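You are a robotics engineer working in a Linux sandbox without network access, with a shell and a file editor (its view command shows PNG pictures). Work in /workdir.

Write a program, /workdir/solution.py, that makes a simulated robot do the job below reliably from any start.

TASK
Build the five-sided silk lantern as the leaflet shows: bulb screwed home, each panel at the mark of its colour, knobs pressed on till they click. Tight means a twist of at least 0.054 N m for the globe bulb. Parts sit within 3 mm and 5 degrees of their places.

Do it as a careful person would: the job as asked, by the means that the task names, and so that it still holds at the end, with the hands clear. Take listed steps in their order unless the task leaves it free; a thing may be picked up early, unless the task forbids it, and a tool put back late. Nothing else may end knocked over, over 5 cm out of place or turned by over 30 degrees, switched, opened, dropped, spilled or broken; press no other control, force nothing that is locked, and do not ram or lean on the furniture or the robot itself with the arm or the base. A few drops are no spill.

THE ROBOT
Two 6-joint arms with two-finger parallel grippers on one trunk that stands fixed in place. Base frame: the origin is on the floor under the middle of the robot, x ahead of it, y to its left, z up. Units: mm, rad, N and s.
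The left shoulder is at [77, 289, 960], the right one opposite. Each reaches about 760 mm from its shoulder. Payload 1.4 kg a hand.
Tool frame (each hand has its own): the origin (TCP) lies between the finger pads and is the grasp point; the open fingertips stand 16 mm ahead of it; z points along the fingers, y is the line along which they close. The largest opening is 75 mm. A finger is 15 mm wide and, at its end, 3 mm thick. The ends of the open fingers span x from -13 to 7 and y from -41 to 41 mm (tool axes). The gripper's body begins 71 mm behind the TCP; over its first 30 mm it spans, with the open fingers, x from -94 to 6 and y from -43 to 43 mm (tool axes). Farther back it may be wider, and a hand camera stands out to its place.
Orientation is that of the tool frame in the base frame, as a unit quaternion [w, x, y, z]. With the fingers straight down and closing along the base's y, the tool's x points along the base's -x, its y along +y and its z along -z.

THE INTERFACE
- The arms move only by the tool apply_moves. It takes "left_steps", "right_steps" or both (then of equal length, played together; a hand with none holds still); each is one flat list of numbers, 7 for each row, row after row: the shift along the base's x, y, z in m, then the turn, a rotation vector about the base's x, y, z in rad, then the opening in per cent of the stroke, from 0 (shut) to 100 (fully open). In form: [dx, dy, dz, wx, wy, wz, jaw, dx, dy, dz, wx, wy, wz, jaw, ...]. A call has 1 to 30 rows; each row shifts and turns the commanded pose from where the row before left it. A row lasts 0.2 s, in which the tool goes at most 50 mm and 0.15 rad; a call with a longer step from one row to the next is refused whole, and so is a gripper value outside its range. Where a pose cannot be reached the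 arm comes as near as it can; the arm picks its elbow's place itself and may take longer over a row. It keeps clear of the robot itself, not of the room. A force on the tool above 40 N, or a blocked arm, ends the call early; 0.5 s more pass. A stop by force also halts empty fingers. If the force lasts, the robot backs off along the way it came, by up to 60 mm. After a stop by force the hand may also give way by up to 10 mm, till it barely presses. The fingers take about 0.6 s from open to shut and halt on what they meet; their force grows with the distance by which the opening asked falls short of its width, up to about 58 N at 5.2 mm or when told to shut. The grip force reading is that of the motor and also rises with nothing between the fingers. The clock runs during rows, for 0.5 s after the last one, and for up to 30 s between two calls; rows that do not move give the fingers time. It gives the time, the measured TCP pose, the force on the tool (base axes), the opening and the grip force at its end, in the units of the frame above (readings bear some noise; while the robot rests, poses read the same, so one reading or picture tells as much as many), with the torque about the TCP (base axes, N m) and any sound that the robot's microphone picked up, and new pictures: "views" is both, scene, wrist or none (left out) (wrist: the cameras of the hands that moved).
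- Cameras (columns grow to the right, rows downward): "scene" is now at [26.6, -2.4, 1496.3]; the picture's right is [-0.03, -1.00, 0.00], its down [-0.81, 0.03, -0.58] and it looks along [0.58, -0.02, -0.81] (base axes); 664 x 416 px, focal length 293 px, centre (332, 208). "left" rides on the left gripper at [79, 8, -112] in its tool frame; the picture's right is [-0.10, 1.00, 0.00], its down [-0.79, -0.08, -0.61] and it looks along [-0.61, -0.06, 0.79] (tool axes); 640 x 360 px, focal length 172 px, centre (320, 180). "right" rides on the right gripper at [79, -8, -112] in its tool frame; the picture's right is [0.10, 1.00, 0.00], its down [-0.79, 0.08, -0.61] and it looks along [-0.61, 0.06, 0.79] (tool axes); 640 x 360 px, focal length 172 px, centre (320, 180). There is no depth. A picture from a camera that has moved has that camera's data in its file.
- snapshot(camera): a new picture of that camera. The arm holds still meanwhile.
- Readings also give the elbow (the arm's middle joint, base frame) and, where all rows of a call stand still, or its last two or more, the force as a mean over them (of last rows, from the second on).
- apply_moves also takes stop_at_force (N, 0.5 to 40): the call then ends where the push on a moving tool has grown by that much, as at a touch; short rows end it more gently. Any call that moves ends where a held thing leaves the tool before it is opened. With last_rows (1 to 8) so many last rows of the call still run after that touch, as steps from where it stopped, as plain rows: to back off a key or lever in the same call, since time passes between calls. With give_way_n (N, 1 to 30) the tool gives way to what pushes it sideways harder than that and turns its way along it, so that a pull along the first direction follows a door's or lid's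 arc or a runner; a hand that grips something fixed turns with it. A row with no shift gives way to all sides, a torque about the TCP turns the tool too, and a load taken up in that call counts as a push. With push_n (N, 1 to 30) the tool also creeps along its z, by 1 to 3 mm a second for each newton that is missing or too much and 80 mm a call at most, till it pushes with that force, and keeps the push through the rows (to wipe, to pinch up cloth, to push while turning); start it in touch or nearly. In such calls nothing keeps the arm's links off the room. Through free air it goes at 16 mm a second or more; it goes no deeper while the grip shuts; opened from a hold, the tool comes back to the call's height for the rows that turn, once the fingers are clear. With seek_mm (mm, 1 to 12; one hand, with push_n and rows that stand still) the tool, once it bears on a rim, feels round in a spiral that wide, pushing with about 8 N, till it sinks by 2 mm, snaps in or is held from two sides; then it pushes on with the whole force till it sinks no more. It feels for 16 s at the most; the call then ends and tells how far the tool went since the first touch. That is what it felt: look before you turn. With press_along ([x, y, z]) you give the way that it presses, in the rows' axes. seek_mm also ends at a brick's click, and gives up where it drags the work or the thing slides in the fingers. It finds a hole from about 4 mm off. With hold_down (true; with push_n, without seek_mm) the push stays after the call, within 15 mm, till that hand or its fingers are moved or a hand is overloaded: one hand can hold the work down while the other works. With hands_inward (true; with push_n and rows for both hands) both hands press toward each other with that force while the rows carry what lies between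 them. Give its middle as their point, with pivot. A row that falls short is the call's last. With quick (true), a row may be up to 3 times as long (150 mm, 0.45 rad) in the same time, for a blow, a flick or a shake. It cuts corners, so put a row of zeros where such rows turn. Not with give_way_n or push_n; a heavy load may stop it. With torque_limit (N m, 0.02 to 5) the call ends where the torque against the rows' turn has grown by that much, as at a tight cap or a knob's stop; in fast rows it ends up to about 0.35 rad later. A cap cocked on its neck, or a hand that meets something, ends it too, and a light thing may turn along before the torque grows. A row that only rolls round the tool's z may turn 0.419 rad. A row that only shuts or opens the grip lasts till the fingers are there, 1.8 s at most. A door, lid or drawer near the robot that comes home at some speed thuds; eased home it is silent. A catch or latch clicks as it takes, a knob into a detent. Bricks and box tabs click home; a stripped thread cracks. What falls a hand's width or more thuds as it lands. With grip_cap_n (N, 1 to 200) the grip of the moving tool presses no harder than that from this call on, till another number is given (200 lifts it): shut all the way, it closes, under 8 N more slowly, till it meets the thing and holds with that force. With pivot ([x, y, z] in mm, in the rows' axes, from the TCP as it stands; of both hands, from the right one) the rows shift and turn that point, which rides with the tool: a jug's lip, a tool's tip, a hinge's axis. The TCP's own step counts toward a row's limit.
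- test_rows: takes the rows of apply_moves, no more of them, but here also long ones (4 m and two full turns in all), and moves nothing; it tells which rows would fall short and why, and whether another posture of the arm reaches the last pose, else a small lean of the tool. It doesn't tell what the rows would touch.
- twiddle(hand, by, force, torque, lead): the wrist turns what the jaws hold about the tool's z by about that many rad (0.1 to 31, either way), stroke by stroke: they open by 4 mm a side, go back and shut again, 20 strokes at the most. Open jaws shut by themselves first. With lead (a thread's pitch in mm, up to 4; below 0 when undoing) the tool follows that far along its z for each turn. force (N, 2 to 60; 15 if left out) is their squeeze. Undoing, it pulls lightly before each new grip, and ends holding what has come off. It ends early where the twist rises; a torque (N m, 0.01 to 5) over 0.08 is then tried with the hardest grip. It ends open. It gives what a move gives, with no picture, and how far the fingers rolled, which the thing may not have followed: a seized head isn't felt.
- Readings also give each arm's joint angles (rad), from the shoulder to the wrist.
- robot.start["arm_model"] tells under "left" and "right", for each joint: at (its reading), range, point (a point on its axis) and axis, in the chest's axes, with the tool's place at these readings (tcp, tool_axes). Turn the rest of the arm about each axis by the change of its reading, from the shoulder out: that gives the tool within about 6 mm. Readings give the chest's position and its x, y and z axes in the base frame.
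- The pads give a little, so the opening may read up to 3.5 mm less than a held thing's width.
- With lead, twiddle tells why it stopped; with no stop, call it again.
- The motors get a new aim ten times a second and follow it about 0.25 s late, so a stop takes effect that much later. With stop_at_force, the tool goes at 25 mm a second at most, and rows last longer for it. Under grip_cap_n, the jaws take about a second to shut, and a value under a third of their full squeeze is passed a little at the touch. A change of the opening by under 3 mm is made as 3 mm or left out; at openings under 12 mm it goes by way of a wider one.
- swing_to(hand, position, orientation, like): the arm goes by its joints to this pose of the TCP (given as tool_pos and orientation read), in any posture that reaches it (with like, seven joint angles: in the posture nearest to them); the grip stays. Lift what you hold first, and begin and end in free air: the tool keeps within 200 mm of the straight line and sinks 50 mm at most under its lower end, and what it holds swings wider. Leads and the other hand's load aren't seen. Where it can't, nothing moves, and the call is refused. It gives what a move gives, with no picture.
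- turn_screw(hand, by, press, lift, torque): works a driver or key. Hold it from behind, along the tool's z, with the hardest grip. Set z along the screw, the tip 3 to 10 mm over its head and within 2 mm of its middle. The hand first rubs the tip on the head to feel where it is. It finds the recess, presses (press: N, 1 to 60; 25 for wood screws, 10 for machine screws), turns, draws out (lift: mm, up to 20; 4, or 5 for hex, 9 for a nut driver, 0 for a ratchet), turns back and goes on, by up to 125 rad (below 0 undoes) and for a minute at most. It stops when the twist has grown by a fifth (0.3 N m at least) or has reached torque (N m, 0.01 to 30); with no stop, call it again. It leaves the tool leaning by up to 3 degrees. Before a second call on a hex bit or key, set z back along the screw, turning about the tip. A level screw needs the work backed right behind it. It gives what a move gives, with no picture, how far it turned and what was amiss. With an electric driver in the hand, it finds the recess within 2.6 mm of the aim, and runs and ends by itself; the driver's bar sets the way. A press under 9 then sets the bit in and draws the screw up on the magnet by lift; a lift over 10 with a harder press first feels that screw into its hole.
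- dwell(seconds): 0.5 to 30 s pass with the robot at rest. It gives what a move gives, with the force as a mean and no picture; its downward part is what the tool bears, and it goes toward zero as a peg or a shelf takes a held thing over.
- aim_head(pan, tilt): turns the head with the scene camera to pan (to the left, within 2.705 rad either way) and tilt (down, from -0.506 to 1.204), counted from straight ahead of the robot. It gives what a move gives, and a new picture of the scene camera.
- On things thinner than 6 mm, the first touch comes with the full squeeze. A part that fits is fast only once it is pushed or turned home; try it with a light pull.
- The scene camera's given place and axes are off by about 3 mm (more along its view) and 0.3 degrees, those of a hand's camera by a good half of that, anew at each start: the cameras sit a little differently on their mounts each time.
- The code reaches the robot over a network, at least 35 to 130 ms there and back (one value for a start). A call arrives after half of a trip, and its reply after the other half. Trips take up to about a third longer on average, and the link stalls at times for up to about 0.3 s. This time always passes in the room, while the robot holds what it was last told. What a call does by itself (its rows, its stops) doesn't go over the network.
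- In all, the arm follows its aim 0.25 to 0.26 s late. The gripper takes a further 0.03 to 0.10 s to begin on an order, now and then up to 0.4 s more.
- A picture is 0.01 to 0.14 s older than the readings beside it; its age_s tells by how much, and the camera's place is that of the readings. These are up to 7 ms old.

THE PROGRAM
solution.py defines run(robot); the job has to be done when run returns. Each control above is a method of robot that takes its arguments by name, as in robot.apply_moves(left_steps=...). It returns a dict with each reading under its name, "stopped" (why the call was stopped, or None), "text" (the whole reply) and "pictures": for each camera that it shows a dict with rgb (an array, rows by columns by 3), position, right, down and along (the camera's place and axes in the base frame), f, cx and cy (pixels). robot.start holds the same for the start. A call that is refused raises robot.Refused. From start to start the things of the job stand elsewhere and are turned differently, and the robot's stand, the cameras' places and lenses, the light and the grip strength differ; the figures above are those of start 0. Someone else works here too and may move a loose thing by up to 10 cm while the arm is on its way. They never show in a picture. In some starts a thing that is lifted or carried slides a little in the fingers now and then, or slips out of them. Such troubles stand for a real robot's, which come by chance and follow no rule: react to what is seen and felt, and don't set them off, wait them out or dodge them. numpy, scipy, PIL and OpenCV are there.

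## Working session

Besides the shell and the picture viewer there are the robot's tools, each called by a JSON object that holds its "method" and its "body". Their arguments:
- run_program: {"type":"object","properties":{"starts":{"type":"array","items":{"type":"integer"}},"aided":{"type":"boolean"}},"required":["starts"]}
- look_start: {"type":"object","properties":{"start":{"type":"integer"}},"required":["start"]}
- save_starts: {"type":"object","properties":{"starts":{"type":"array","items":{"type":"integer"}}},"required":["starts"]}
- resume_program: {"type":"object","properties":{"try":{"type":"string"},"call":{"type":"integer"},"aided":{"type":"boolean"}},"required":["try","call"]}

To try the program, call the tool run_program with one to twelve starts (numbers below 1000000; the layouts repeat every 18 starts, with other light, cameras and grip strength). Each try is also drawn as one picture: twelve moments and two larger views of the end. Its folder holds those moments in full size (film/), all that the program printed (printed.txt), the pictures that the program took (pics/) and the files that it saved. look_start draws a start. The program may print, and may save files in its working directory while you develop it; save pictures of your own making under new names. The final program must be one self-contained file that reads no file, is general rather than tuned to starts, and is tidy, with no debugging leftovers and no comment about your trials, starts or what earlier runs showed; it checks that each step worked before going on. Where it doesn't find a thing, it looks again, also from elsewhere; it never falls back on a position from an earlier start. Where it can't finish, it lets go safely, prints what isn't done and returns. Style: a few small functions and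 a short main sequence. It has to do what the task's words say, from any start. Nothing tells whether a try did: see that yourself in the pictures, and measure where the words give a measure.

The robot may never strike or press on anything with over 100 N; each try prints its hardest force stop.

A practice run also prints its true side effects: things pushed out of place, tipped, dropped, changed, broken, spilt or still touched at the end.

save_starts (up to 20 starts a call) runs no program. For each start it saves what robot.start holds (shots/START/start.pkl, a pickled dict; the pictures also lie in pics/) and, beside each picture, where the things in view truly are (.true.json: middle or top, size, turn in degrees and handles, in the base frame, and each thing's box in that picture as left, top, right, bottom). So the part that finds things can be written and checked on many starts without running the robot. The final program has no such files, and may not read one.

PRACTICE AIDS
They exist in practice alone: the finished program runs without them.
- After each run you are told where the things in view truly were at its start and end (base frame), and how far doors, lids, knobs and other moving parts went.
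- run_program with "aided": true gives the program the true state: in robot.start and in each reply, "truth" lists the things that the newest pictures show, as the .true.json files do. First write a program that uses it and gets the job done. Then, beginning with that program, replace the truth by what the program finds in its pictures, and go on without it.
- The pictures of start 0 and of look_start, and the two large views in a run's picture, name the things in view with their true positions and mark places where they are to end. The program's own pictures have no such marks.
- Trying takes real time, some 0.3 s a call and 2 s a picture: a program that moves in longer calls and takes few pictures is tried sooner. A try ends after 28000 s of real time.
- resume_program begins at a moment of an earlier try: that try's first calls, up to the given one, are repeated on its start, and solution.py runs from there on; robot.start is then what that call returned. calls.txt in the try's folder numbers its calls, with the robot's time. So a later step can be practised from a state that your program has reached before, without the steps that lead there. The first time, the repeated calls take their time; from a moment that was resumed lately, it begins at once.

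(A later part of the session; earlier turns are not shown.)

View /workdir/tmp/a.png

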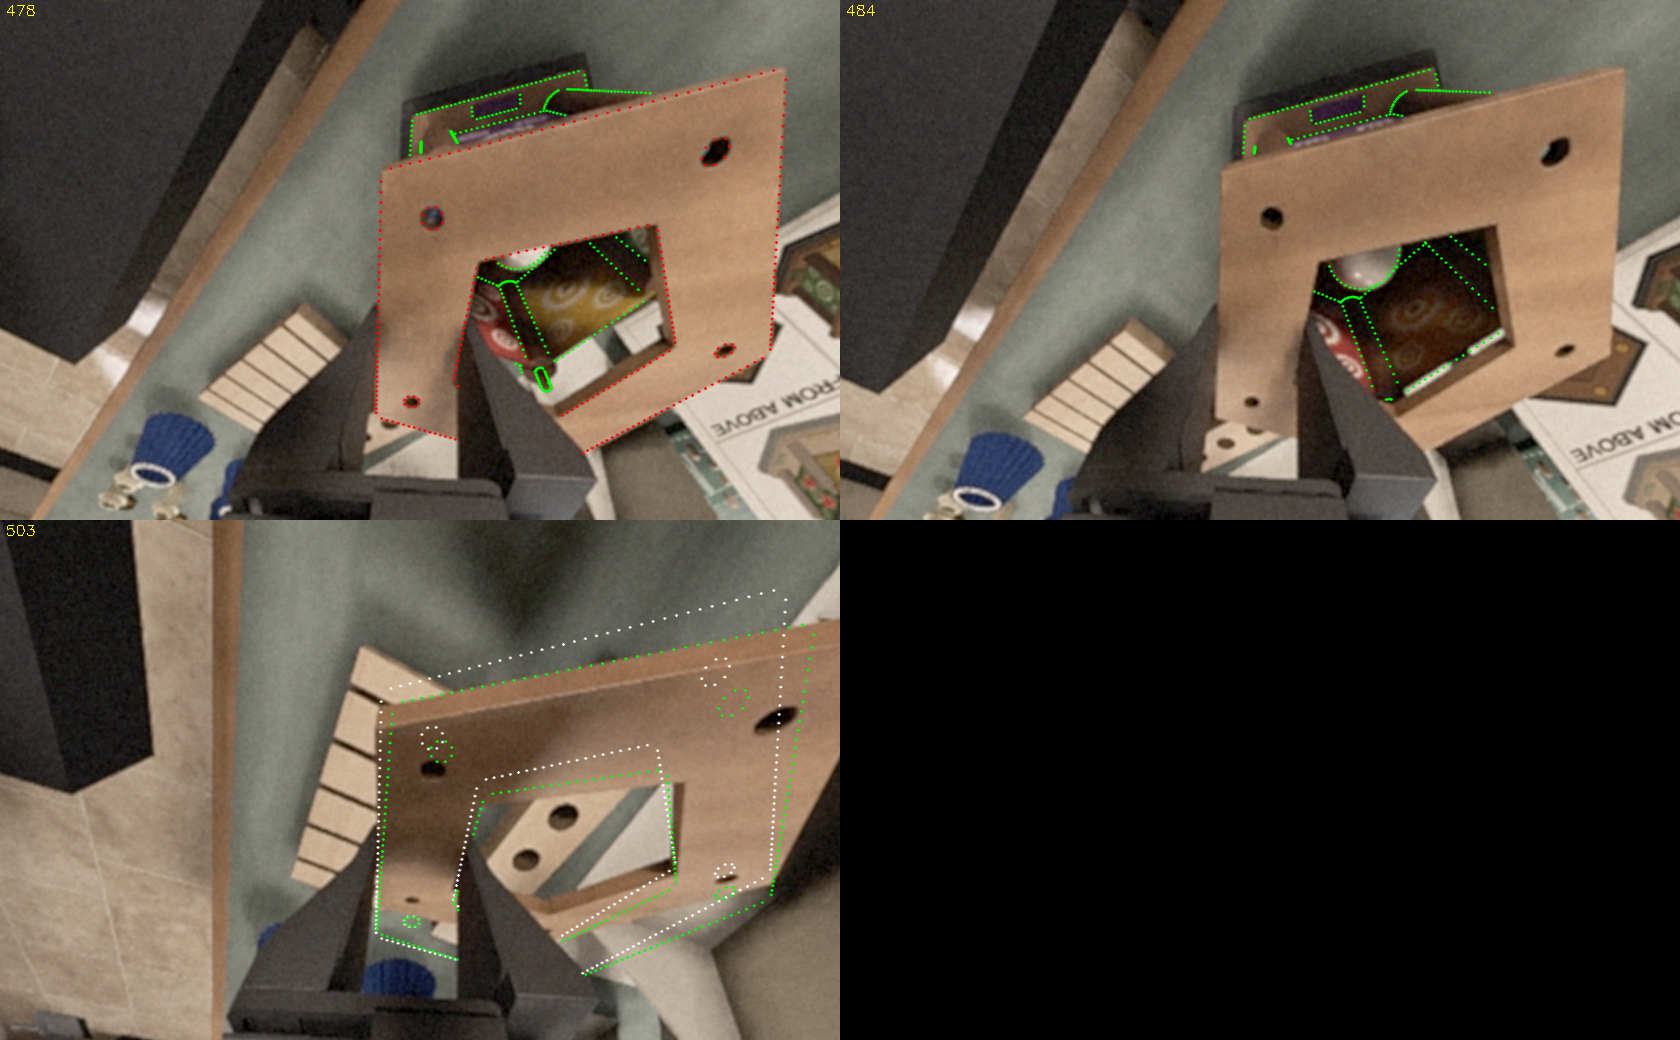

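```bash
cd /workdir && ls src dev runs | head -150 && wc -l src/*.py
```

```text
dev:
a1.py
a10.py
a11.py
a12.py
a13.py
a14.py
a15.py
a16.py
a17.py
a18.py
a19.py
a2.py
a20.py
a21.py
a22.py
a23.py
a24.py
a25.py
a26.py
a27.py
a28.py
a29.py
a3.py
a30.py
a31.py
a32.py
a33.py
a34.py
a35.py
a36.py
a37.py
a38.py
a39.py
a4.py
a40.py
a41.py
a42.py
a43.py
a44.py
a45.py
a46.py
a47.py
a48.py
a5.py
a50.py
a51.py
a52.py
a53.py
a54.py
a55.py
a56.py
a57.py
a58.py
a59.py
a6.py
a7.py
a8.py
a9.py
dry.py
e1.py
e10.py
e11.py
e12.py
e13.py
e14.py
e15.py
e16.py
e17.py
e18.py
e19.py
e2.py
e3.py
e4.py
e5.py
e6.py
e7.py
e8.py
e9.py
ed.py
k2.py
kin.py
lib0.py
mk.sh
mont.py
ov.py
pics.py
st.py
t.py
t1.txt
util.py
vis0.py
x0.py

runs:
002_start1
003_start1
004_start1
005_start1
006_start1
007_start1
008_start1
009_start1
010_start1
011_start1
012_start1
013_start1
014_start1
015_start1
016_start1
017_start1
018_start1
019_start1
020_start1
021_start0
021_start1
021_start10
021_start11
021_start12
021_start13
021_start14
021_start15
021_start16
021_start17
021_start2
021_start3
021_start4
021_start5
021_start6
021_start7
021_start8
021_start9
023_start1
024_start1
025_start1
026_start1
027_start1
028_start1
029_start1
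030_start1
031_start1
031_start2
032_start1
032_start2
032_start3
032_start6
033_start3
034_start1
034_start2
  170 src/p1_geom.py
  305 src/p2_vision.py
  114 src/p3_parts.py
  179 src/p4_arm.py
  185 src/p5_room.py
   92 src/p6_survey.py
   75 src/p7_plan.py
  224 src/p8_skills.py
  165 src/p9_job.py
 1509 total
```

```bash
cd /workdir && cat src/p1*.py src/p2*.py
```

```text
import itertools
import math
from collections import namedtuple

import cv2
import numpy as np
from scipy.linalg import block_diag
from scipy.optimize import linear_sum_assignment
from scipy.sparse.csgraph import dijkstra
from scipy.spatial import ConvexHull
from scipy.spatial.transform import Rotation

# ---------------------------------------------------------------- geometry (mm, rad, 4x4 poses)

rad = math.radians
FIFTH = 2 * math.pi / 5
UP = np.array([0.0, 0.0, 1.0])


def shift(x=0.0, y=0.0, z=0.0):
    pose = np.eye(4)
    pose[:3, 3] = x, y, z
    return pose


def turn(axis, angle):
    """Turn about x, y or z (0, 1, 2); an array of angles gives an array of poses."""
    i, j = (axis + 1) % 3, (axis + 2) % 3
    pose = np.tile(np.eye(4), np.shape(angle) + (1, 1))
    pose[..., i, i] = pose[..., j, j] = np.cos(angle)
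    pose[..., j, i] = np.sin(angle)
    pose[..., i, j] = -np.sin(angle)
    return pose


def inv(pose):
    return np.linalg.inv(pose)


def place(pose, points):
    return np.asarray(points) @ np.swapaxes(pose[..., :3, :3], -1, -2) + (
        pose[..., None, :3, 3] if np.ndim(points) > 1 else pose[..., :3, 3])


def nudged(pose, twist):
    """The pose shifted by twist[:3] and turned about its own origin by twist[3:], in outer axes."""
    out = pose.copy()
    out[:3, :3] = Rotation.from_rotvec(twist[3:]).as_matrix() @ pose[:3, :3]
    out[:3, 3] += twist[:3]
    return out


def twist_to(a, b):
    return np.r_[b[:3, 3] - a[:3, 3], Rotation.from_matrix(b[:3, :3] @ a[:3, :3].T).as_rotvec()]


def raised(pose, height):
    return shift(z=height) @ pose


def unit(v):
    return v / np.maximum(np.linalg.norm(v, axis=-1, keepdims=True), 1e-9)


def heading(v):
    return math.atan2(v[1], v[0])


def wrapped(angle, period=2 * math.pi):
    return (angle + period / 2) % period - period / 2


def upright(point, yaw=0.0):
    return shift(*point) @ turn(2, yaw)


def set_down(pose):
    """The pose made level, on the table."""
    return upright((*pose[:2, 3], TABLE), heading(pose[:3, 0]))


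def spins(count):
    return turn(2, 2 * math.pi * np.arange(count) / count)


def along(direction):
    """A turn that takes z to the direction by the shortest way."""
    azimuth = heading(direction)
    return turn(2, azimuth) @ turn(1, math.atan2(math.hypot(*direction[:2]), direction[2])) @ turn(2, -azimuth)


def polygon(count, radius, z=0.0):
    angles = 2 * math.pi * np.arange(count) / count
    return np.c_[radius * np.cos(angles), radius * np.sin(angles), np.full(count, z)]


def rectangle(xs, ys, z=0.0):
    return np.array([[xs[0], ys[0], z], [xs[1], ys[0], z], [xs[1], ys[1], z], [xs[0], ys[1], z]], float)


def box_corners(xs, ys, zs):
    return np.array(list(itertools.product(xs, ys, zs)), float)


# ---------------------------------------------------------------- arm kinematics

JOINTS = [0, 1, 3, 4, 5, 6]
LIMITS = np.array([[-2.58, -1.53, 0.45, -1.535, 0.04, -2.059], [3.01, 2.05, 3.05, 1.535, 3.1, 2.059]])
UPPER_ARM, FOREARM, WRIST_DROP = 264.0, (245.0, 60.0), 74.0
TOOL = turn(1, math.pi) @ shift(44.0, 0.0, 166.3)


def hand_pose(point, yaw, lean=0.0):
    """Tool pose with the fingers down and the camera behind; lean tips the fingers towards yaw."""
    return upright(point, yaw) @ turn(1, math.pi - lean)


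def hand_poses(point, yaws, leans):
    """The tool poses for all pairs of these yaws and leans, in degrees."""
    return hand_pose(point, *np.radians(list(itertools.product(yaws, leans))).T)


def shoulder(side):
    return np.array([60.0, 300.0 * side, 960.0])


def links(side, q):
    """Frames of the six joints and of the tool; side is +1 for left, and q may be an array of postures."""
    q = np.moveaxis(np.asarray(q), -1, 0)
    steps = [shift(*shoulder(side)) @ turn(2, -side * q[0]),
             shift(x=20) @ turn(1, q[1]),
             shift(z=UPPER_ARM) @ turn(1, q[2] - math.pi / 2),
             shift(FOREARM[0], 0, FOREARM[1]) @ turn(1, q[3] - math.pi / 2),
             shift(z=-WRIST_DROP) @ turn(0, side * (q[4] - math.pi / 2)),
             turn(2, side * q[5]), TOOL]
    return list(itertools.accumulate(steps, np.matmul))


def forward(side, q):
    return links(side, q)[-1]


def jacobian(side, q):
    *frames, tool = links(side, q)
    axes = [f[:3, k] * s for f, k, s in zip(frames, (2, 1, 1, 1, 0, 2), (-side, 1, 1, 1, side, side))]
    return np.array([np.r_[np.cross(a, tool[:3, 3] - f[:3, 3]), a] for a, f in zip(axes, frames)]).T


def inverse(side, pose):
    """Joint angles for a tool pose (or an array of them); the arm is stretched where it is too far."""
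    wrist = pose @ inv(TOOL)
    x, y, z = np.moveaxis(wrist[..., :3, 3] - shoulder(side), -1, 0)
    azimuth = np.arctan2(y, x)
    m = turn(2, -azimuth) @ wrist
    pitch = np.arctan2(m[..., 0, 2], m[..., 2, 2])
    out, up = np.hypot(x, y) - 20 + WRIST_DROP * np.sin(pitch), z + WRIST_DROP * np.cos(pitch)
    fore = math.hypot(*FOREARM)
    bend = np.arccos(np.clip((out ** 2 + up ** 2 - UPPER_ARM ** 2 - fore ** 2) / (2 * UPPER_ARM * fore), -1, 1))
    q2 = np.arctan2(out, up) - np.arctan2(fore * np.sin(bend), UPPER_ARM + fore * np.cos(bend))
    q3 = bend + heading(FOREARM)
    return np.stack([-side * azimuth, q2, q3, pitch + math.pi - q2 - q3,
                     math.pi / 2 - side * np.arcsin(np.clip(m[..., 1, 2], -1, 1)),
                     side * np.arctan2(m[..., 1, 0], m[..., 1, 1])], -1)


def leeway(q):
    """How far the posture is from the nearest joint limit."""
    return np.minimum(q - LIMITS[0], LIMITS[1] - q).min(-1)


# ---------------------------------------------------------------- pictures

# Hue and its spread (degrees), then the ranges of saturation and brightness, all from log(RGB).
MATERIALS = {
    "wood": (61, 11, 0.27, 1.1, 3.7, 9.0),
    "walnut": (50, 13, 0.3, 1.4, 2.4, 4.3),
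    "brass": (74, 10, 0.75, 9.0, 2.8, 9.0),
    "gold": (71, 12, 0.23, 9.0, 2.6, 9.0),
    "white": (0, 999, -1.0, 0.26, 4.85, 9.0),
    "ivory": (65, 18, -1.0, 0.36, 3.9, 9.0),
    "black": (0, 999, -1.0, 1.2, 0.0, 4.45),
    "red": (30, 11, 0.6, 9.0, 2.6, 9.0),
    "yellow": (82, 8, 0.6, 9.0, 3.3, 9.0),
    "green": (135, 22, 0.3, 9.0, 2.6, 9.0),
    "blue": (255, 18, 0.35, 9.0, 2.4, 9.0),
    "purple": (303, 18, 0.35, 9.0, 2.4, 9.0),
}
COLOURS = ("red", "yellow", "green", "blue", "purple")
BLENDS = {"silk": dict.fromkeys(COLOURS, 1.0), "glass": {"white": 1.0, "ivory": 0.45},
          "pine": {"wood": 1.0, "walnut": 0.6}}
LAYER = {name: k for k, name in enumerate([*MATERIALS, *BLENDS])}


def within(value, low, high, soft):
    return np.clip(np.minimum(value - low, high - value) / soft + 0.5, 0, 1)


def tones(rgb):
    r, g, b = np.moveaxis(np.log(rgb + 8), -1, 0)
    warm, sunny = r - g, (r + g - 2 * b) / math.sqrt(3)
    return np.degrees(np.arctan2(sunny, warm)), np.hypot(warm, sunny), (r + g + b) / 3


class Picture:
    """A camera picture with its pose and, for each material, a map of how much a pixel looks like it."""

    def __init__(self, data):
        self.rgb = np.asarray(data["rgb"], np.float32)
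        self.focal, self.centre = data["f"], np.array([data["cx"], data["cy"]]) - 0.5
        self.pose = shift(*data["position"])
        self.pose[:3, :3] = Rotation.from_matrix(np.c_[data["right"], data["down"], data["along"]]).as_matrix()
        hue, saturation, brightness = tones(cv2.GaussianBlur(self.rgb, (0, 0), 0.5))
        maps = [np.exp(-0.5 * (wrapped(hue - h, 360) / spread) ** 2) * within(saturation, s0, s1, 0.16)
                * within(brightness, b0, b1, 0.8) for h, spread, s0, s1, b0, b1 in MATERIALS.values()]
        maps += [np.max([share * maps[LAYER[name]] for name, share in blend.items()], 0) for blend in BLENDS.values()]
        self.maps = np.array(maps, np.float32)
        self.maps[:, [0, -1]] = self.maps[:, :, [0, -1]] = 0

    @property
    def eye(self):
        return self.pose[:3, 3]

    def pixels(self, points):
        local = (points - self.eye) @ self.pose[:3, :3]
        return local[..., :2] / np.maximum(local[..., 2:], 1.0) * self.focal + self.centre

    def on_level(self, pixel, z):
        ray = self.pose[:3, :3] @ np.r_[(pixel - self.centre) / self.focal, 1.0]
        return self.eye + ray * (z - self.eye[2]) / ray[2]

    def contains(self, pixels):
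        return np.all((pixels > 3) & (pixels < np.array(self.rgb.shape[1::-1]) - 4), -1)

    def likeness(self, layer, pixels):
        height, width = self.maps.shape[1:]
        u, v = np.moveaxis(pixels + 0.5, -1, 0)
        return self.maps[layer, v.clip(0, height - 1).astype(int), u.clip(0, width - 1).astype(int)]

    def outward(self, points, tangents):
        """Pixels of edge points, and the edges' normals there, pointing away from the material."""
        pixels = self.pixels(points)
        along = unit(self.pixels(points + 0.1 * tangents) - pixels)
        return pixels, np.stack([-along[..., 1], along[..., 0]], -1)

    def find_edges(self, pixels, normals, layers, reach):
        """Offsets along the normals to the nearest steps out of each material, and their quality."""
        steps = np.arange(-reach - 2, reach + 2.01, 0.5)
        line = pixels[:, None] + steps[:, None] * normals[:, None]
        beside = (normals[:, ::-1] * [0.7, -0.7])[:, None]
        profile = sum(cv2.remap(self.rgb, (line + k * beside).astype(np.float32), None, cv2.INTER_CUBIC,
                                borderMode=cv2.BORDER_REPLICATE) for k in (-1, 0, 1)) / 3
        like = self.likeness(layers[:, None], line)
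        slope = np.linalg.norm(profile[:, 2:] - profile[:, :-2], axis=2)
        before, peak, after = slope[:, 1:-3], slope[:, 2:-2], slope[:, 3:-1]
        quality = ((peak >= before) & (peak >= after) & (peak > 5)) * peak / (peak + 15) \
            * like[:, :-6] * (1.25 - like[:, 6:]) * np.exp(-0.5 * (steps[3:-3] / reach) ** 2)
        rows, best = np.arange(len(pixels)), quality.argmax(1)
        a, b, c = before[rows, best], peak[rows, best], after[rows, best]
        return steps[3:-3][best] + 0.25 * (a - c) / np.minimum(a - 2 * b + c, -1e-6), quality[rows, best]


# ---------------------------------------------------------------- shapes, and fitting them to pictures

def hidden(points, eye, solids):
    """Which points have a convex solid between them and the eye."""
    mask = np.zeros(len(points), bool)
    for planes in solids:
        start = points @ planes[:, :3].T + planes[:, 3]
        rate = (eye - points) @ planes[:, :3].T
        cross = -start / np.where(np.abs(rate) < 1e-9, 1e-9, rate)
        enter = np.where(rate <= -1e-9, cross, 0).max(1)
        mask |= np.maximum(enter, 0) < np.where(rate > -1e-9, cross, 1).min(1)
    return mask


class Shape:
    """The edges that a thing shows, each with its material on the left, and the convex bodies that it is made of.

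    A plain thing is of one material throughout, so that only its silhouette shows."""

    def __init__(self, plain=False):
        self.plain, self.edges, self.cones, self.balls, self.bodies, self.corners = plain, [], [], [], [], []

    def face(self, corners, material, step=3.0, cut_out=False, sides=None):
        """A flat face, counter-clockwise from outside; cut_out makes it a patch within that material."""
        corners = np.asarray(corners, float)
        normal = unit(np.cross(corners - corners.mean(0), np.roll(corners, -1, 0) - corners.mean(0)).sum(0))
        for k in range(len(corners)) if sides is None else sides:
            a, b = corners[k], corners[(k + 1) % len(corners)]
            for part in np.linspace(0, 1, max(1, round(np.linalg.norm(b - a) / step)) + 2)[1:-1]:
                self.edges.append([*(a + part * (b - a)), *unit(a - b if cut_out else b - a), LAYER[material],
                                   self.plain, *normal])
        return self

    def prism(self, outline, height, material, step=3.0):
        low, high = np.asarray(outline, float), np.asarray(outline) + height * UP
        for k in range(len(low)):
            self.face([low[k - 1], low[k], high[k], high[k - 1]], material, step)
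        return self.face(high, material, step).face(low[::-1], material, step).body(np.r_[low, high])

    def rim(self, z, radius, material, count=24):
        """The lower end of a cylinder's wall."""
        for x, y, _ in polygon(count, 1.0):
            self.edges.append([radius * x, radius * y, z, -y, x, 0, LAYER[material], self.plain, x, y, 0])
        return self

    def cone(self, low, high, material, step=3.0):
        """A wall turned about z, between two (height, radius) pairs."""
        slope = (high[1] - low[1]) / (high[0] - low[0])
        for z, r in np.linspace(low, high, round((high[0] - low[0]) / step) + 3)[1:-1]:
            self.cones.append([z, r, slope, LAYER[material]])
        return self.turned(low, high)

    def ball(self, z, radius, material):
        self.balls.append((z * UP, radius, LAYER[material]))
        return self.turned(*[(z + radius * math.sin(a), radius * math.cos(a)) for a in np.linspace(-1.3, 1.3, 5)])

    def turned(self, *profile):
        return self.body(np.vstack([polygon(10, r, z) for z, r in profile]))

    def body(self, corners):
        self.bodies.append(np.unique(ConvexHull(corners).equations.round(5), axis=0))
        self.corners.extend(corners)
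        return self

    def solids(self, pose, grow=0.0):
        """The bodies, each as its bounding planes."""
        back = inv(pose)
        return [planes @ back - [0, 0, 0, grow] for planes in self.bodies]

    def distance(self, pose, points):
        """How far the points are from the bodies at the least."""
        local = place(inv(pose), points)
        found = np.maximum(local - np.max(self.corners, 0), np.min(self.corners, 0) - local).max(-1)
        near = found < 70
        found[near] = np.maximum(found[near], np.min(
            [(local[near] @ planes[:, :3].T + planes[:, 3]).max(-1) for planes in self.bodies], 0))
        return found

    def filling(self):
        """Points about a finger's width apart that fill the bodies."""
        ticks = [np.linspace(a, b, int((b - a) / 14) + 2) for a, b in zip(np.min(self.corners, 0), np.max(self.corners, 0))]
        points = box_corners(*ticks)
        return np.r_[points[self.distance(np.eye(4), points) < 4], self.corners[::3]]

    def outline(self, pose, eye, others=()):
        """Points, tangents and materials of the edges that can be seen from the eye."""
        local = place(inv(pose), eye)
        edges, parts = np.reshape(self.edges, (-1, 11)), [np.zeros((0, 7))]
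        edges = edges[(unit(local - edges[:, :3]) * edges[:, 8:]).sum(1) > 0.1 * (1 - edges[:, 7]), :8]
        z, r, slope, layer = np.reshape(self.cones, (-1, 4)).T
        cosine = (r + slope * (local[2] - z)) / math.hypot(*local[:2])
        for angle in heading(local) + np.arccos(cosine.clip(-1, 1)) * [[-1], [1]]:
            normals = np.c_[np.cos(angle), np.sin(angle), -slope]
            points = np.c_[r[:, None] * normals[:, :2], z]
            parts.append(np.c_[points, unit(np.cross(local - points, normals)), layer][np.abs(cosine) < 1])
        for centre, radius, layer in self.balls:
            sine = min(radius / np.linalg.norm(local - centre), 1.0)
            normals = polygon(round(9 * radius ** 0.5), math.sqrt(1 - sine ** 2), sine) @ along(local - centre)[:3, :3].T
            points = centre + radius * normals
            parts.append(np.c_[points, unit(np.cross(local - points, normals)), np.full(len(points), layer)])
        found = np.r_[edges, np.insert(np.vstack(parts), 7, self.plain, 1)]
        points, tangents = place(pose, found[:, :3]), found[:, 3:6] @ pose[:3, :3].T
        behind = points + 200 * found[:, 7:] * unit(points - eye)
        seen = ~hidden(behind, eye, self.solids(pose, -0.2)) & ~hidden(points, eye, others)
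        return points[seen], tangents[seen], found[seen, 6].astype(int)


class Group:
    """Shapes that are fast to each other, each given with its pose in the group's frame."""

    def __init__(self, *members):
        self.members = list(members)

    def solids(self, pose, grow=0.0):
        return [solid for shape, at in self.members for solid in shape.solids(pose @ at, grow)]

    def distance(self, pose, points):
        return np.min([shape.distance(pose @ at, points) for shape, at in self.members], 0)

    def outline(self, pose, eye, others=()):
        solids = [shape.solids(pose @ at, -0.3) for shape, at in self.members]
        parts = [shape.outline(pose @ at, eye, sum(solids[:k] + solids[k + 1:], list(others)))
                 for k, (shape, at) in enumerate(self.members)]
        return tuple(map(np.concatenate, zip(*parts)))


def scores(picture, outline, origin, twists, gaps):
    """How well an outline parts its materials from the rest, when nudged by each twist; gaps are in pixels."""
    points, tangents, layers = (values[::len(outline[0]) // 100 + 1] for values in outline)
    points = points + twists[:, None, :3] + np.cross(twists[:, None, 3:], points - origin)
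    pixels, normals = picture.outward(points, tangents)
    normals *= np.resize(gaps, len(layers))[:, None]
    parted = picture.likeness(layers, pixels - normals) - picture.likeness(layers, pixels + normals)
    return parted.sum(1) / max(len(layers), 8)


def narrow(picture, others, shape, expected, covariance, random):
    """Draw poses from the covariance, and then ever closer round those that suit the picture best."""
    root, mean, scatter = np.linalg.cholesky(covariance), np.zeros(6), 1.3 * np.eye(6)
    outline = shape.outline(expected, picture.eye, others)
    size = picture.focal / np.linalg.norm(picture.eye - expected[:3, 3])
    for widest in np.clip(size * np.array([9, 7, 5, 3, 2]), 2.5, 16):
        draws = mean + random.normal(size=(800, 6)) @ scatter.T
        merit = scores(picture, outline, expected[:3, 3], draws @ root.T, np.geomspace(2, widest, 3))
        best = draws[np.argsort(0.003 * (draws ** 2).sum(1) - merit)[:20]]
        mean, scatter = best[:8].mean(0), np.linalg.cholesky(np.cov(best.T) + 0.1 * scatter @ scatter.T)
    return nudged(expected, root @ best[0])


def locate(picture, others, shape, expected, covariance, enough=0.85, tries=6):
    """The best of some fits that start from the expected pose and from different searches."""
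    random, task = np.random.default_rng(0), (picture, others, shape, expected, covariance)
    fits = [Fit(*task, reaches=(8, 6, 4, 3, 2, 1.5))]
    while len(fits) <= tries and not any(fit.share > enough for fit in fits):
        fits.append(Fit(*task, narrow(*task, random)))
    return max(fits, key=lambda fit: fit.count * fit.share)


def scan(picture, shape, cells, step, others=(), allowed=None):
    """The poses that suit the picture best, one for each cell: a pose that is shifted over a square of 100 mm."""
    ticks = np.arange(-50, 50, step)
    twists = np.c_[box_corners(ticks, ticks, [0]), np.zeros((len(ticks) ** 2, 3))]
    found = []
    for cell in cells:
        free = twists[allowed(cell, twists[:, :3])] if allowed else twists
        if len(free):
            merit = scores(picture, shape.outline(cell, picture.eye, others), cell[:3, 3], free, (1.5, 0.4 * step))
            found.append((merit.max(), nudged(cell, free[merit.argmax()])))
    return [pose for _, pose in sorted(found, key=lambda pair: -pair[0])]


def spread(sigmas, about=np.eye(4), thing=None):
    """Covariance of a thing's twist from standard deviations (mm and degrees) along and about a frame's axes."""
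    root = np.kron(np.eye(2), about[:3, :3]) * np.r_[sigmas[:3], np.radians(sigmas[3:])]
    if thing is not None:
        root[:3] += np.cross(root[3:].T, thing[:3, 3] - about[:3, 3]).T
    return root @ root.T


class Fit:
    """A shape's pose fitted to the edges in a picture, held near an expected pose; other solids may hide it in part."""
    EDGE_NOISE = 0.5

    def __init__(self, picture, others, shape, expected, covariance, start=None, reaches=(5, 4, 3, 2, 1.5)):
        self.pose = expected if start is None else start
        prior = np.linalg.inv(covariance)
        for reach in reaches:
            rows, gaps, quality = self.measure(picture, others, shape, reach)
            step, off = np.zeros(6), twist_to(self.pose, expected)
            for _ in range(5):
                misfit = gaps - rows @ step
                weights = (quality > 0.08) / (1 + (misfit / (0.3 * reach)) ** 2) ** 2 / self.EDGE_NOISE ** 2
                self.information = rows.T * weights @ rows
                step = np.linalg.solve(self.information + prior, rows.T @ (weights * gaps) + prior @ off)
            self.pose = nudged(self.pose, step)
        self.covariance = np.linalg.inv(self.information + prior)
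        self.count = int(((quality > 0.08) & (np.abs(misfit) < 0.6)).sum())
        self.share = self.count / max(len(gaps), 14)
        self.good = self.share > 0.5

    def measure(self, picture, others, shape, reach):
        points, tangents, layers = shape.outline(self.pose, picture.eye, others)
        pixels, normals = picture.outward(points, tangents)
        keep = picture.contains(pixels)
        if not keep.any():
            return np.zeros((0, 6)), np.zeros(0), np.zeros(0)
        points, pixels, normals = points[keep], pixels[keep], normals[keep]
        depth = (points - picture.eye) @ picture.pose[:3, 2]
        pull = np.c_[normals * picture.focal, -((pixels - picture.centre) * normals).sum(1)] / depth[:, None]
        pull = pull @ picture.pose[:3, :3].T
        rows = np.c_[pull, np.cross(points - self.pose[:3, 3], pull)]
        return (rows, *picture.find_edges(pixels, normals, layers[keep], reach))
```

```bash
cd /workdir && cat src/p3*.py src/p4*.py
```

```text
# ---------------------------------------------------------------- the parts (origins on their undersides)

TABLE, DECK, SOCKET_TOP, HOLE_RADIUS = 740.0, 34.2, 60.0, 72.2
POST_HEIGHT, PIN_LENGTH, TENON_LENGTH = 111.7, 18.2, 14.0
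PANEL_HEIGHT, RING_HEIGHT, GLOBE_HEIGHT, KNOB_HEIGHT = 110.0, 10.0, 44.5, 10.4
BULB_CAUGHT, BULB_HOME = 51.5, 46.0
KEY = np.array([[-5.4, -6.3, 0], [1.0, -6.3, 0], [8.35, 0, 0], [1.0, 6.3, 0], [-5.4, 6.3, 0]])


def corner(k):
    return turn(2, k * FIFTH) @ shift(HOLE_RADIUS, 0, DECK)


def side(k):
    """Frame in the middle between posts k and k + 1, with x along the side."""
    return turn(2, (k + 0.5) * FIFTH) @ shift(HOLE_RADIUS * math.cos(FIFTH / 2), 0, DECK) @ turn(2, math.pi / 2)


def base_shape():
    shape = Shape().face(polygon(5, 95.06, DECK), "wood")
    for k in range(5):
        shape.face(place(side(k), rectangle((-16, 16), (-16.6, -7.2))), "wood", cut_out=True, sides=(1, 2, 3))
        shape.face(place(corner(k), KEY), "wood", cut_out=True)
    shape.body(np.r_[polygon(5, 95.06), polygon(5, 95.06, DECK)]).body(np.r_[polygon(5, 106), polygon(5, 106, 16)])
    return shape.turned((DECK, 18.5), (SOCKET_TOP + 1, 16))


def post_shape():
    shape, tip = Shape().cone((0, 11.3), (POST_HEIGHT, 11.3), "walnut", 4).rim(0, 11.3, "walnut", 56), POST_HEIGHT + PIN_LENGTH - 2.9
    shape.cone((POST_HEIGHT, 2.9), (tip, 2.9), "brass", 2).rim(POST_HEIGHT, 2.9, "brass", 16).ball(tip, 2.9, "brass")
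    for groove, lip in itertools.product((-126, 126), (-1, 1)):
        strip = [[11.3, 0, 0], [11.3, lip, 0], [11.3, lip, POST_HEIGHT], [11.3, 0, POST_HEIGHT]]
        shape.face(place(turn(2, rad(groove + 12.8 * lip)), strip[::lip]), "walnut", 8, sides=[3])
    return shape.turned((-TENON_LENGTH, 6), (0, 6))


def ring_shape():
    shape = Shape().face(polygon(5, 93.0, RING_HEIGHT), "wood").face(polygon(5, 50.2, RING_HEIGHT), "wood", cut_out=True)
    band = [polygon(5, radius, z)[:2] for radius in (50.2, 93.0) for z in (0, RING_HEIGHT)]
    for k in range(5):
        shape.face(polygon(8, 3.9) + polygon(5, HOLE_RADIUS, RING_HEIGHT)[k], "wood", cut_out=True)
        shape.body(place(turn(2, k * FIFTH), np.vstack(band)))
    return shape


def bulb_shape():
    shape = Shape(plain=True).ball(GLOBE_HEIGHT, 20.5, "glass").cone((12.4, 9.9), (35, 18.1), "glass")
    return shape.rim(12.4, 9.9, "glass").turned((0, 6.2), (12.4, 6.2))


def panel_rack_shape():
    shape = Shape().prism(rectangle((-46, 46), (-95.7, 95.7)), 23, "pine")
    for y, end in itertools.product(range(-72, 73, 36), spins(2)):
        shape.face(place(end, rectangle((36, 46), (y - 3, y + 3), 23)), "pine", cut_out=True, sides=(0, 2))
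        shape.face(place(end, [[46, y - 3, 6], [46, y + 3, 6], [46, y + 3, 23], [46, y - 3, 23]]), "pine", cut_out=True, sides=(0, 1, 3))
    return shape


def gripper_shape(opening):
    """The fingers and the body of a hand, in the tool frame."""
    shape = Shape().body(box_corners((-96, 10), (-50, 50), (-200, -68)))
    for sign in (-1, 1):
        sections = [box_corners((back, 7), sign * (opening / 2 + np.array(faces)), [z])
                    for z, back, faces in ((17, -9, (1, 3)), (-10, -26, (2, 9)), (-70, -94, (6, 26)))]
        shape.body(np.vstack(sections[:2])).body(np.vstack(sections[1:]))
    return shape


def finger_edges():
    """The outline of the open fingers as the hand's camera sees them."""
    edge = np.array([[-37.5, 37.5, -30.6], [-8.55, 37.5, 11.4], [6, 41.35, 12.4], [6, 43.95, -6.6], [6, 55.9, -36.6]])
    return Shape().face(edge[::-1], "black", 2, sides=(0, 1, 3)).face(edge * [1, -1, 1], "black", 2, sides=(0, 2, 3))


def furniture_shape():
    """What stands round the work place, from the front left corner of the table's green top."""
    shape = Shape().body(box_corners((135, 700), (17, 600), (0, 122))).body(box_corners((290, 700), (60, 600), (0, 270)))
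    return shape.body(box_corners((360, 700), (-495, -1500), (0, 270))).body(box_corners((0, 360), (-960, -1500), (0, 110)))


BASE, POST, RING, BULB = base_shape(), post_shape(), ring_shape(), bulb_shape()
HOLDER = Shape(plain=True).prism(polygon(20, 25), 15, "gold", 9)
KNOB = Shape(plain=True).ball(KNOB_HEIGHT, 9.75, "gold").cone((0, 6.5), (7, 9.1), "gold", 1.5).rim(0, 6.5, "gold")
PANELS = {colour: Shape(plain=True).prism(rectangle((-37, 37), (-2, 2)), PANEL_HEIGHT, colour, 4)
          for colour in (*COLOURS, "silk")}
LEAFLET = Shape().face([[0, 0, 0], [0, -425, 0], [155, -425, 260], [155, 0, 260]], "white", 6)
LEAFLET_STAND = Shape().body([[x, y, z] for y in (5, -430) for x, z in ((-5, 0), (145, 265), (300, 0), (300, 265))])
TABLE_TOP = Shape().face(rectangle((0, 330), (-700, 0)), "wood", 6, cut_out=True, sides=(2, 3))
TABLE_TOP.face(rectangle((327, 400), (-640, -502)), "white", 2, sides=(2, 3))
POST_RACK = Shape().prism(rectangle((-27.5, 27.5), (-115, 115)), 30, "pine")
PANEL_RACK = panel_rack_shape()
POST_BORES = [shift(0, 45 * k, 18) @ turn(2, math.pi) for k in range(2, -3, -1)]
PANEL_SLOTS = [shift(0, 36 * k, 6) for k in range(2, -3, -1)]
LYING_BULB = shift(z=5.5) @ turn(1, rad(70.5))

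# How a sort of part is handled: tool poses in its frame; turns that leave it the same; the opening before the grip,
# the width in it and the squeeze; how far it is lifted; the height over its seat at which it starts to go in; the tip
# that goes in first; and how far it may sit off in the fingers (mm and degrees in the tool's axes).
Kind = namedtuple("Kind", "grasps turns opening width squeeze lift entry tip slip")
BASES = Kind(hand_poses((0, 0, 55), range(0, 360, 12), range(0, 31, 10)), spins(1), 56, 31.5, 200, 0, 0, 0, None)
BULBS = Kind(np.array([grasp @ turn(2, rad(roll)) @ shift(z=-6) for roll in (0, -18, 18)
                       for grasp in hand_poses((0, 0, GLOBE_HEIGHT), [0], range(-70, 71, 10))]),
             spins(24), 54, 38.3, 25, 50, 8.5, 0.0, (2.5, 1.5, 1.0, 3, 4, 3))
POSTS = Kind(hand_poses((0, 0, 100), range(0, 360, 6), range(0, 41, 10)),
             spins(1), 36, 21.6, 200, 50, TENON_LENGTH, -TENON_LENGTH, (2.5, 0.6, 0.2, 0.3, 3, 1))
SILKS = Kind(np.concatenate([hand_poses((x, 0, 92), [0], range(-10, 51, 10)) for x in (0, -10, 10)]),
             spins(2), 20, 3.0, 200, 100, POST_HEIGHT, 0.0, None)
RINGS = Kind(np.array([side(0) @ shift(z=-DECK + 2 + 6 * abs(pose[2, 0])) @ pose @ shift(z=-16)
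                       for pose in hand_poses((0, 0, 0), (0, 180), range(-20, 31, 10))]),
             spins(5), 54, 33.6, 200, 40, PIN_LENGTH, 0.0, (1.5, 1.5, 1.5, 1.5, 1.5, 1.0))
KNOBS = Kind(hand_poses((0, 0, KNOB_HEIGHT), [0], range(-30, 41, 10)) @ shift(z=-10.5),
             spins(24), 34, 18.0, 200, 40, PIN_LENGTH - RING_HEIGHT, 0.0, (1.5, 0.6, 0.2, 0.2, 0.2, 0.1))


# ---------------------------------------------------------------- the arms

STIFFNESS = np.array([80, 80, 70, 12, 12, 10]) * 1e3
SLACK = np.array([[-7, -23, -19, -10, -9, -10], [7, 23, 12, 10, 9, 10]]) * 1e-3
BACKLASH = 2.2e-3
OFFSET_DOUBT = np.r_[np.radians([1.5, 2.0, 2.0, 3.0, 2.5, 2.5]), 5.0, 5.0, 4.0]
STROKE = 75.0


class Setback(Exception):
    """A step did not work out; if that is because a thing was not found at its place, this names it."""

    def __init__(self, text, astray=None):
        super().__init__(text)
        self.astray = astray


class Arm:
    """An arm, steered by joint angles; what its camera sees corrects the offsets of its joint readings."""

    def __init__(self, robot, name):
        self.robot, self.name, self.side = robot, name, 1 if name == "left" else -1
        self.offsets, self.drift = np.zeros(9), OFFSET_DOUBT ** 2
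        self.other = self.q = self.held = self.hold = self.hold_doubt = self.way_out = None
        self.read(robot.start)
        self.aim, self.push, self.jaw, self.adrift = self.q, 0.0, STROKE, True
        self.mount = inv(self.pose) @ Picture(robot.start["pictures"][name]).pose

    def call(self, control, **arguments):
        """Use a control and read both arms afresh, as even the one that rests creeps."""
        reply = getattr(self.robot, control)(**arguments)
        self.read(reply)
        self.other.read(reply)
        return reply

    def read(self, reply):
        value = {key[len(self.name) + 1:]: v for key, v in reply.items() if key.startswith(self.name)}
        q = np.array(value["joint angles"])[JOINTS]
        q += np.linalg.pinv(jacobian(self.side, q)[:3]) @ (value["tool_pos"] - forward(self.side, q)[:3, 3])
        if self.q is not None:
            q[0] = np.clip(self.q[0], q[0] - BACKLASH, q[0] + BACKLASH)
            moved = np.minimum(np.abs(q - self.q), 0.5)
            self.drift += np.r_[0.01 * moved + 0.0007 * (moved.max() > 0.002), np.full(3, 2.0 * moved.max())] ** 2
        self.q, self.opening, self.reply, self.picture = q, value["opening"], reply, None
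        self.force, self.twist = np.array(value.get("mean force", value["wrist_force"])), value["wrist_torque"][2]
        self.correct(0.0)

    def correct(self, change):
        self.offsets = self.offsets + change
        if self.held:
            self.held.pose = self.pose @ self.hold

    @property
    def pose(self):
        return shift(*self.offsets[6:]) @ forward(self.side, self.q + self.offsets[:6])

    @property
    def grips(self):
        """Whether the opening is that of the part that should be in the fingers."""
        return abs(self.opening - self.held.kind.width) < min(3.0, self.held.kind.width / 2)

    def posture(self, pose):
        return inverse(self.side, shift(*-self.offsets[6:]) @ pose) - self.offsets[:6]

    def play(self, aims, jaw=None, rest=1, **options):
        """Send postures as rows, split where they are too far apart, and then some rows of rest."""
        self.jaw = min(self.jaw if jaw is None else jaw, STROKE)
        aims = [self.aim, *np.clip(aims, LIMITS[0], LIMITS[1])]
        aims += aims[-1:] * rest
        rows = [[*twist * [1e-3, 1e-3, 1e-3, 1, 1, 1], self.jaw / STROKE * 100]
                for a, b in zip(aims, aims[1:]) for twist in self.steps(a, b)]
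        self.aim = aims[-1]
        for first in range(0, len(rows), 30):
            steps = {self.name + "_steps": np.ravel(rows[first:first + 30]).tolist()}
            self.call("apply_moves", **steps, **options)
            if self.reply["stopped"] or "out of reach" in self.reply["text"]:
                self.aim, self.push, self.adrift = self.q, 0.0, True
                raise Setback("the %s arm was stopped: %s" % (self.name, self.reply["stopped"] or "out of reach"))

    def steps(self, a, b):
        for count in itertools.count(1):
            poses = forward(self.side, np.linspace(a, b, count + 1))
            twists = np.array([twist_to(*pair) for pair in zip(poses, poses[1:])])
            if np.all(np.linalg.norm(twists.reshape(-1, 2, 3), axis=2) < [48, 0.14]):
                return twists

    def swing(self, q):
        """Go to a posture in a way that also tells the robot afresh where it is meant to be."""
        pose = forward(self.side, q)
        x, y, z, w = Rotation.from_matrix(pose[:3, :3]).as_quat()
        self.call("swing_to", hand=self.name, position=pose[:3, 3].tolist(), orientation=[w, x, y, z],
                  like=np.insert(q, 2, 0.0).tolist())
        self.aim, self.push, self.adrift = q, 0.0, False

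    def follow(self, postures, push=0.0, **options):
        """Pass through the postures, leading each joint by its friction, and bearing down with a push (N)."""
        give = -jacobian(self.side, self.q)[2] / STIFFNESS
        aims, lead, last = [], np.clip(self.aim - self.q - self.push * give, *(1.3 * SLACK)), self.q
        for q, force in zip(postures, np.linspace(self.push, push, 4)[1:].tolist() + [push] * len(postures)):
            step = q - last
            least = SLACK * np.interp(np.abs(step), (0.003, 0.015), (0.55, 0.9))
            lead = np.where(step > 3e-4, np.maximum(lead, least[1]), np.where(step < -3e-4, np.minimum(lead, least[0]), lead))
            aims.append(q + lead + force * give)
            last = q
        aims[-1], self.push = last + lead + push * give, push
        self.play(aims, **options)

    def glide(self, goal, step=15.0, **options):
        """Move the tool along a straight line."""
        start = self.pose
        twist = twist_to(start, goal)
        count = int(max(np.linalg.norm(twist[:3]), 250 * np.linalg.norm(twist[3:])) / step) + 1
        self.follow([self.posture(nudged(start, twist * (k + 1) / count)) for k in range(count)], **options)

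    def aside(self, twists, point):
        """Postures that shift a point sideways and turn it about the vertical, with the light joints alone."""
        joints = [0, 3, 4, 5]
        weights = np.array([1, 1, 0.1, 15, 15, 60])
        postures = np.tile(self.q, (len(twists), 1))
        postures[:, joints] += np.linalg.lstsq((self.sway(point)[:, joints].T * weights).T, (twists * weights).T, None)[0].T
        return postures

    def settle(self, goal, within=0.7, tip=np.zeros(3), tries=4, by_dip=False):
        """Repeat small sideways corrections until a point that rides with the tool is over its goal, or would dip onto it."""
        for _ in range(tries):
            miss, arc = twist_to(self.pose @ shift(*tip), goal @ shift(*tip)), self.sway(place(self.pose, tip))[:, 1]
            miss -= miss[2] * (arc / arc[2] if by_dip else np.eye(6)[2])
            if np.linalg.norm(miss[:2]) < within and abs(miss[5]) < 0.015 * within:
                return
            self.follow(self.aside(miss[None], place(self.pose, tip)))

    def dip(self, depth):
        """Lower or raise the tool by the shoulder alone; friction keeps the other joints just where they are."""
        goal, aim, self.push = self.pose[2, 3] - depth, self.q + 0.3 * (self.aim - self.q), 0.0
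        aim[1] = self.q[1] + (0.02 if depth > 0 else -0.014)
        for _ in range(3):
            aim[1] += (goal - self.pose[2, 3]) / jacobian(self.side, self.q)[2, 1]
            self.play(np.linspace(self.aim, aim, 4)[1:])
            if (self.pose[2, 3] - goal) * np.sign(depth) < 1.5 or self.force[2] * np.sign(depth) > 3.5:
                return

    def stir(self, goal, tip, radius, yaw, push):
        """Bear down lightly and move the tip round its goal in widening loops, so that it finds its hole."""
        phase = np.linspace(0, 1, 28)
        size = np.abs(np.sin(math.pi * phase ** 1.5)) ** 0.7
        loops = np.c_[radius * np.sin(22 * phase), radius * np.sin(17 * phase + 1), np.zeros((28, 3)), yaw * np.sin(13 * phase)]
        miss = twist_to(self.pose @ shift(*tip), goal @ shift(*tip)) * [1, 1, 0, 0, 0, 1]
        self.follow(self.aside(miss + size[:, None] * loops, place(self.pose, tip)), push)

    def bear(self, push):
        self.follow([self.q] * 4, push, rest=2)

    def grip(self, opening, **options):
        self.play([self.aim], jaw=opening, rest=4, **options)

    def withdraw(self):
        """Leave a tight place by the way that was noted on going in."""
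        way_out, self.way_out = self.way_out, None
        if way_out is not None:
            self.glide(way_out, 12)

    def look(self):
        self.picture = self.picture or Picture(self.robot.snapshot(camera=self.name)["pictures"][self.name])
        self.picture.pose = self.pose @ self.mount
        return self.picture

    def calibrate(self):
        """Learn just how the camera sits on the hand, from where it sees the open fingers."""
        picture = self.look()
        fit = locate(picture, (), finger_edges(), self.pose, spread((1.5, 1.5, 1.5, 0.12, 0.12, 0.12), picture.pose, self.pose), 0.7)
        if fit.share > 0.35:
            self.mount = inv(fit.pose) @ picture.pose

    def sway(self, point):
        """How a change of the offsets moves a frame at this point that rides with the tool."""
        rates = np.c_[jacobian(self.side, self.q + self.offsets[:6]), np.eye(6, 3)]
        return np.r_[rates[:3] + np.cross(rates[3:].T, point - self.pose[:3, 3]).T, rates[3:]]
```

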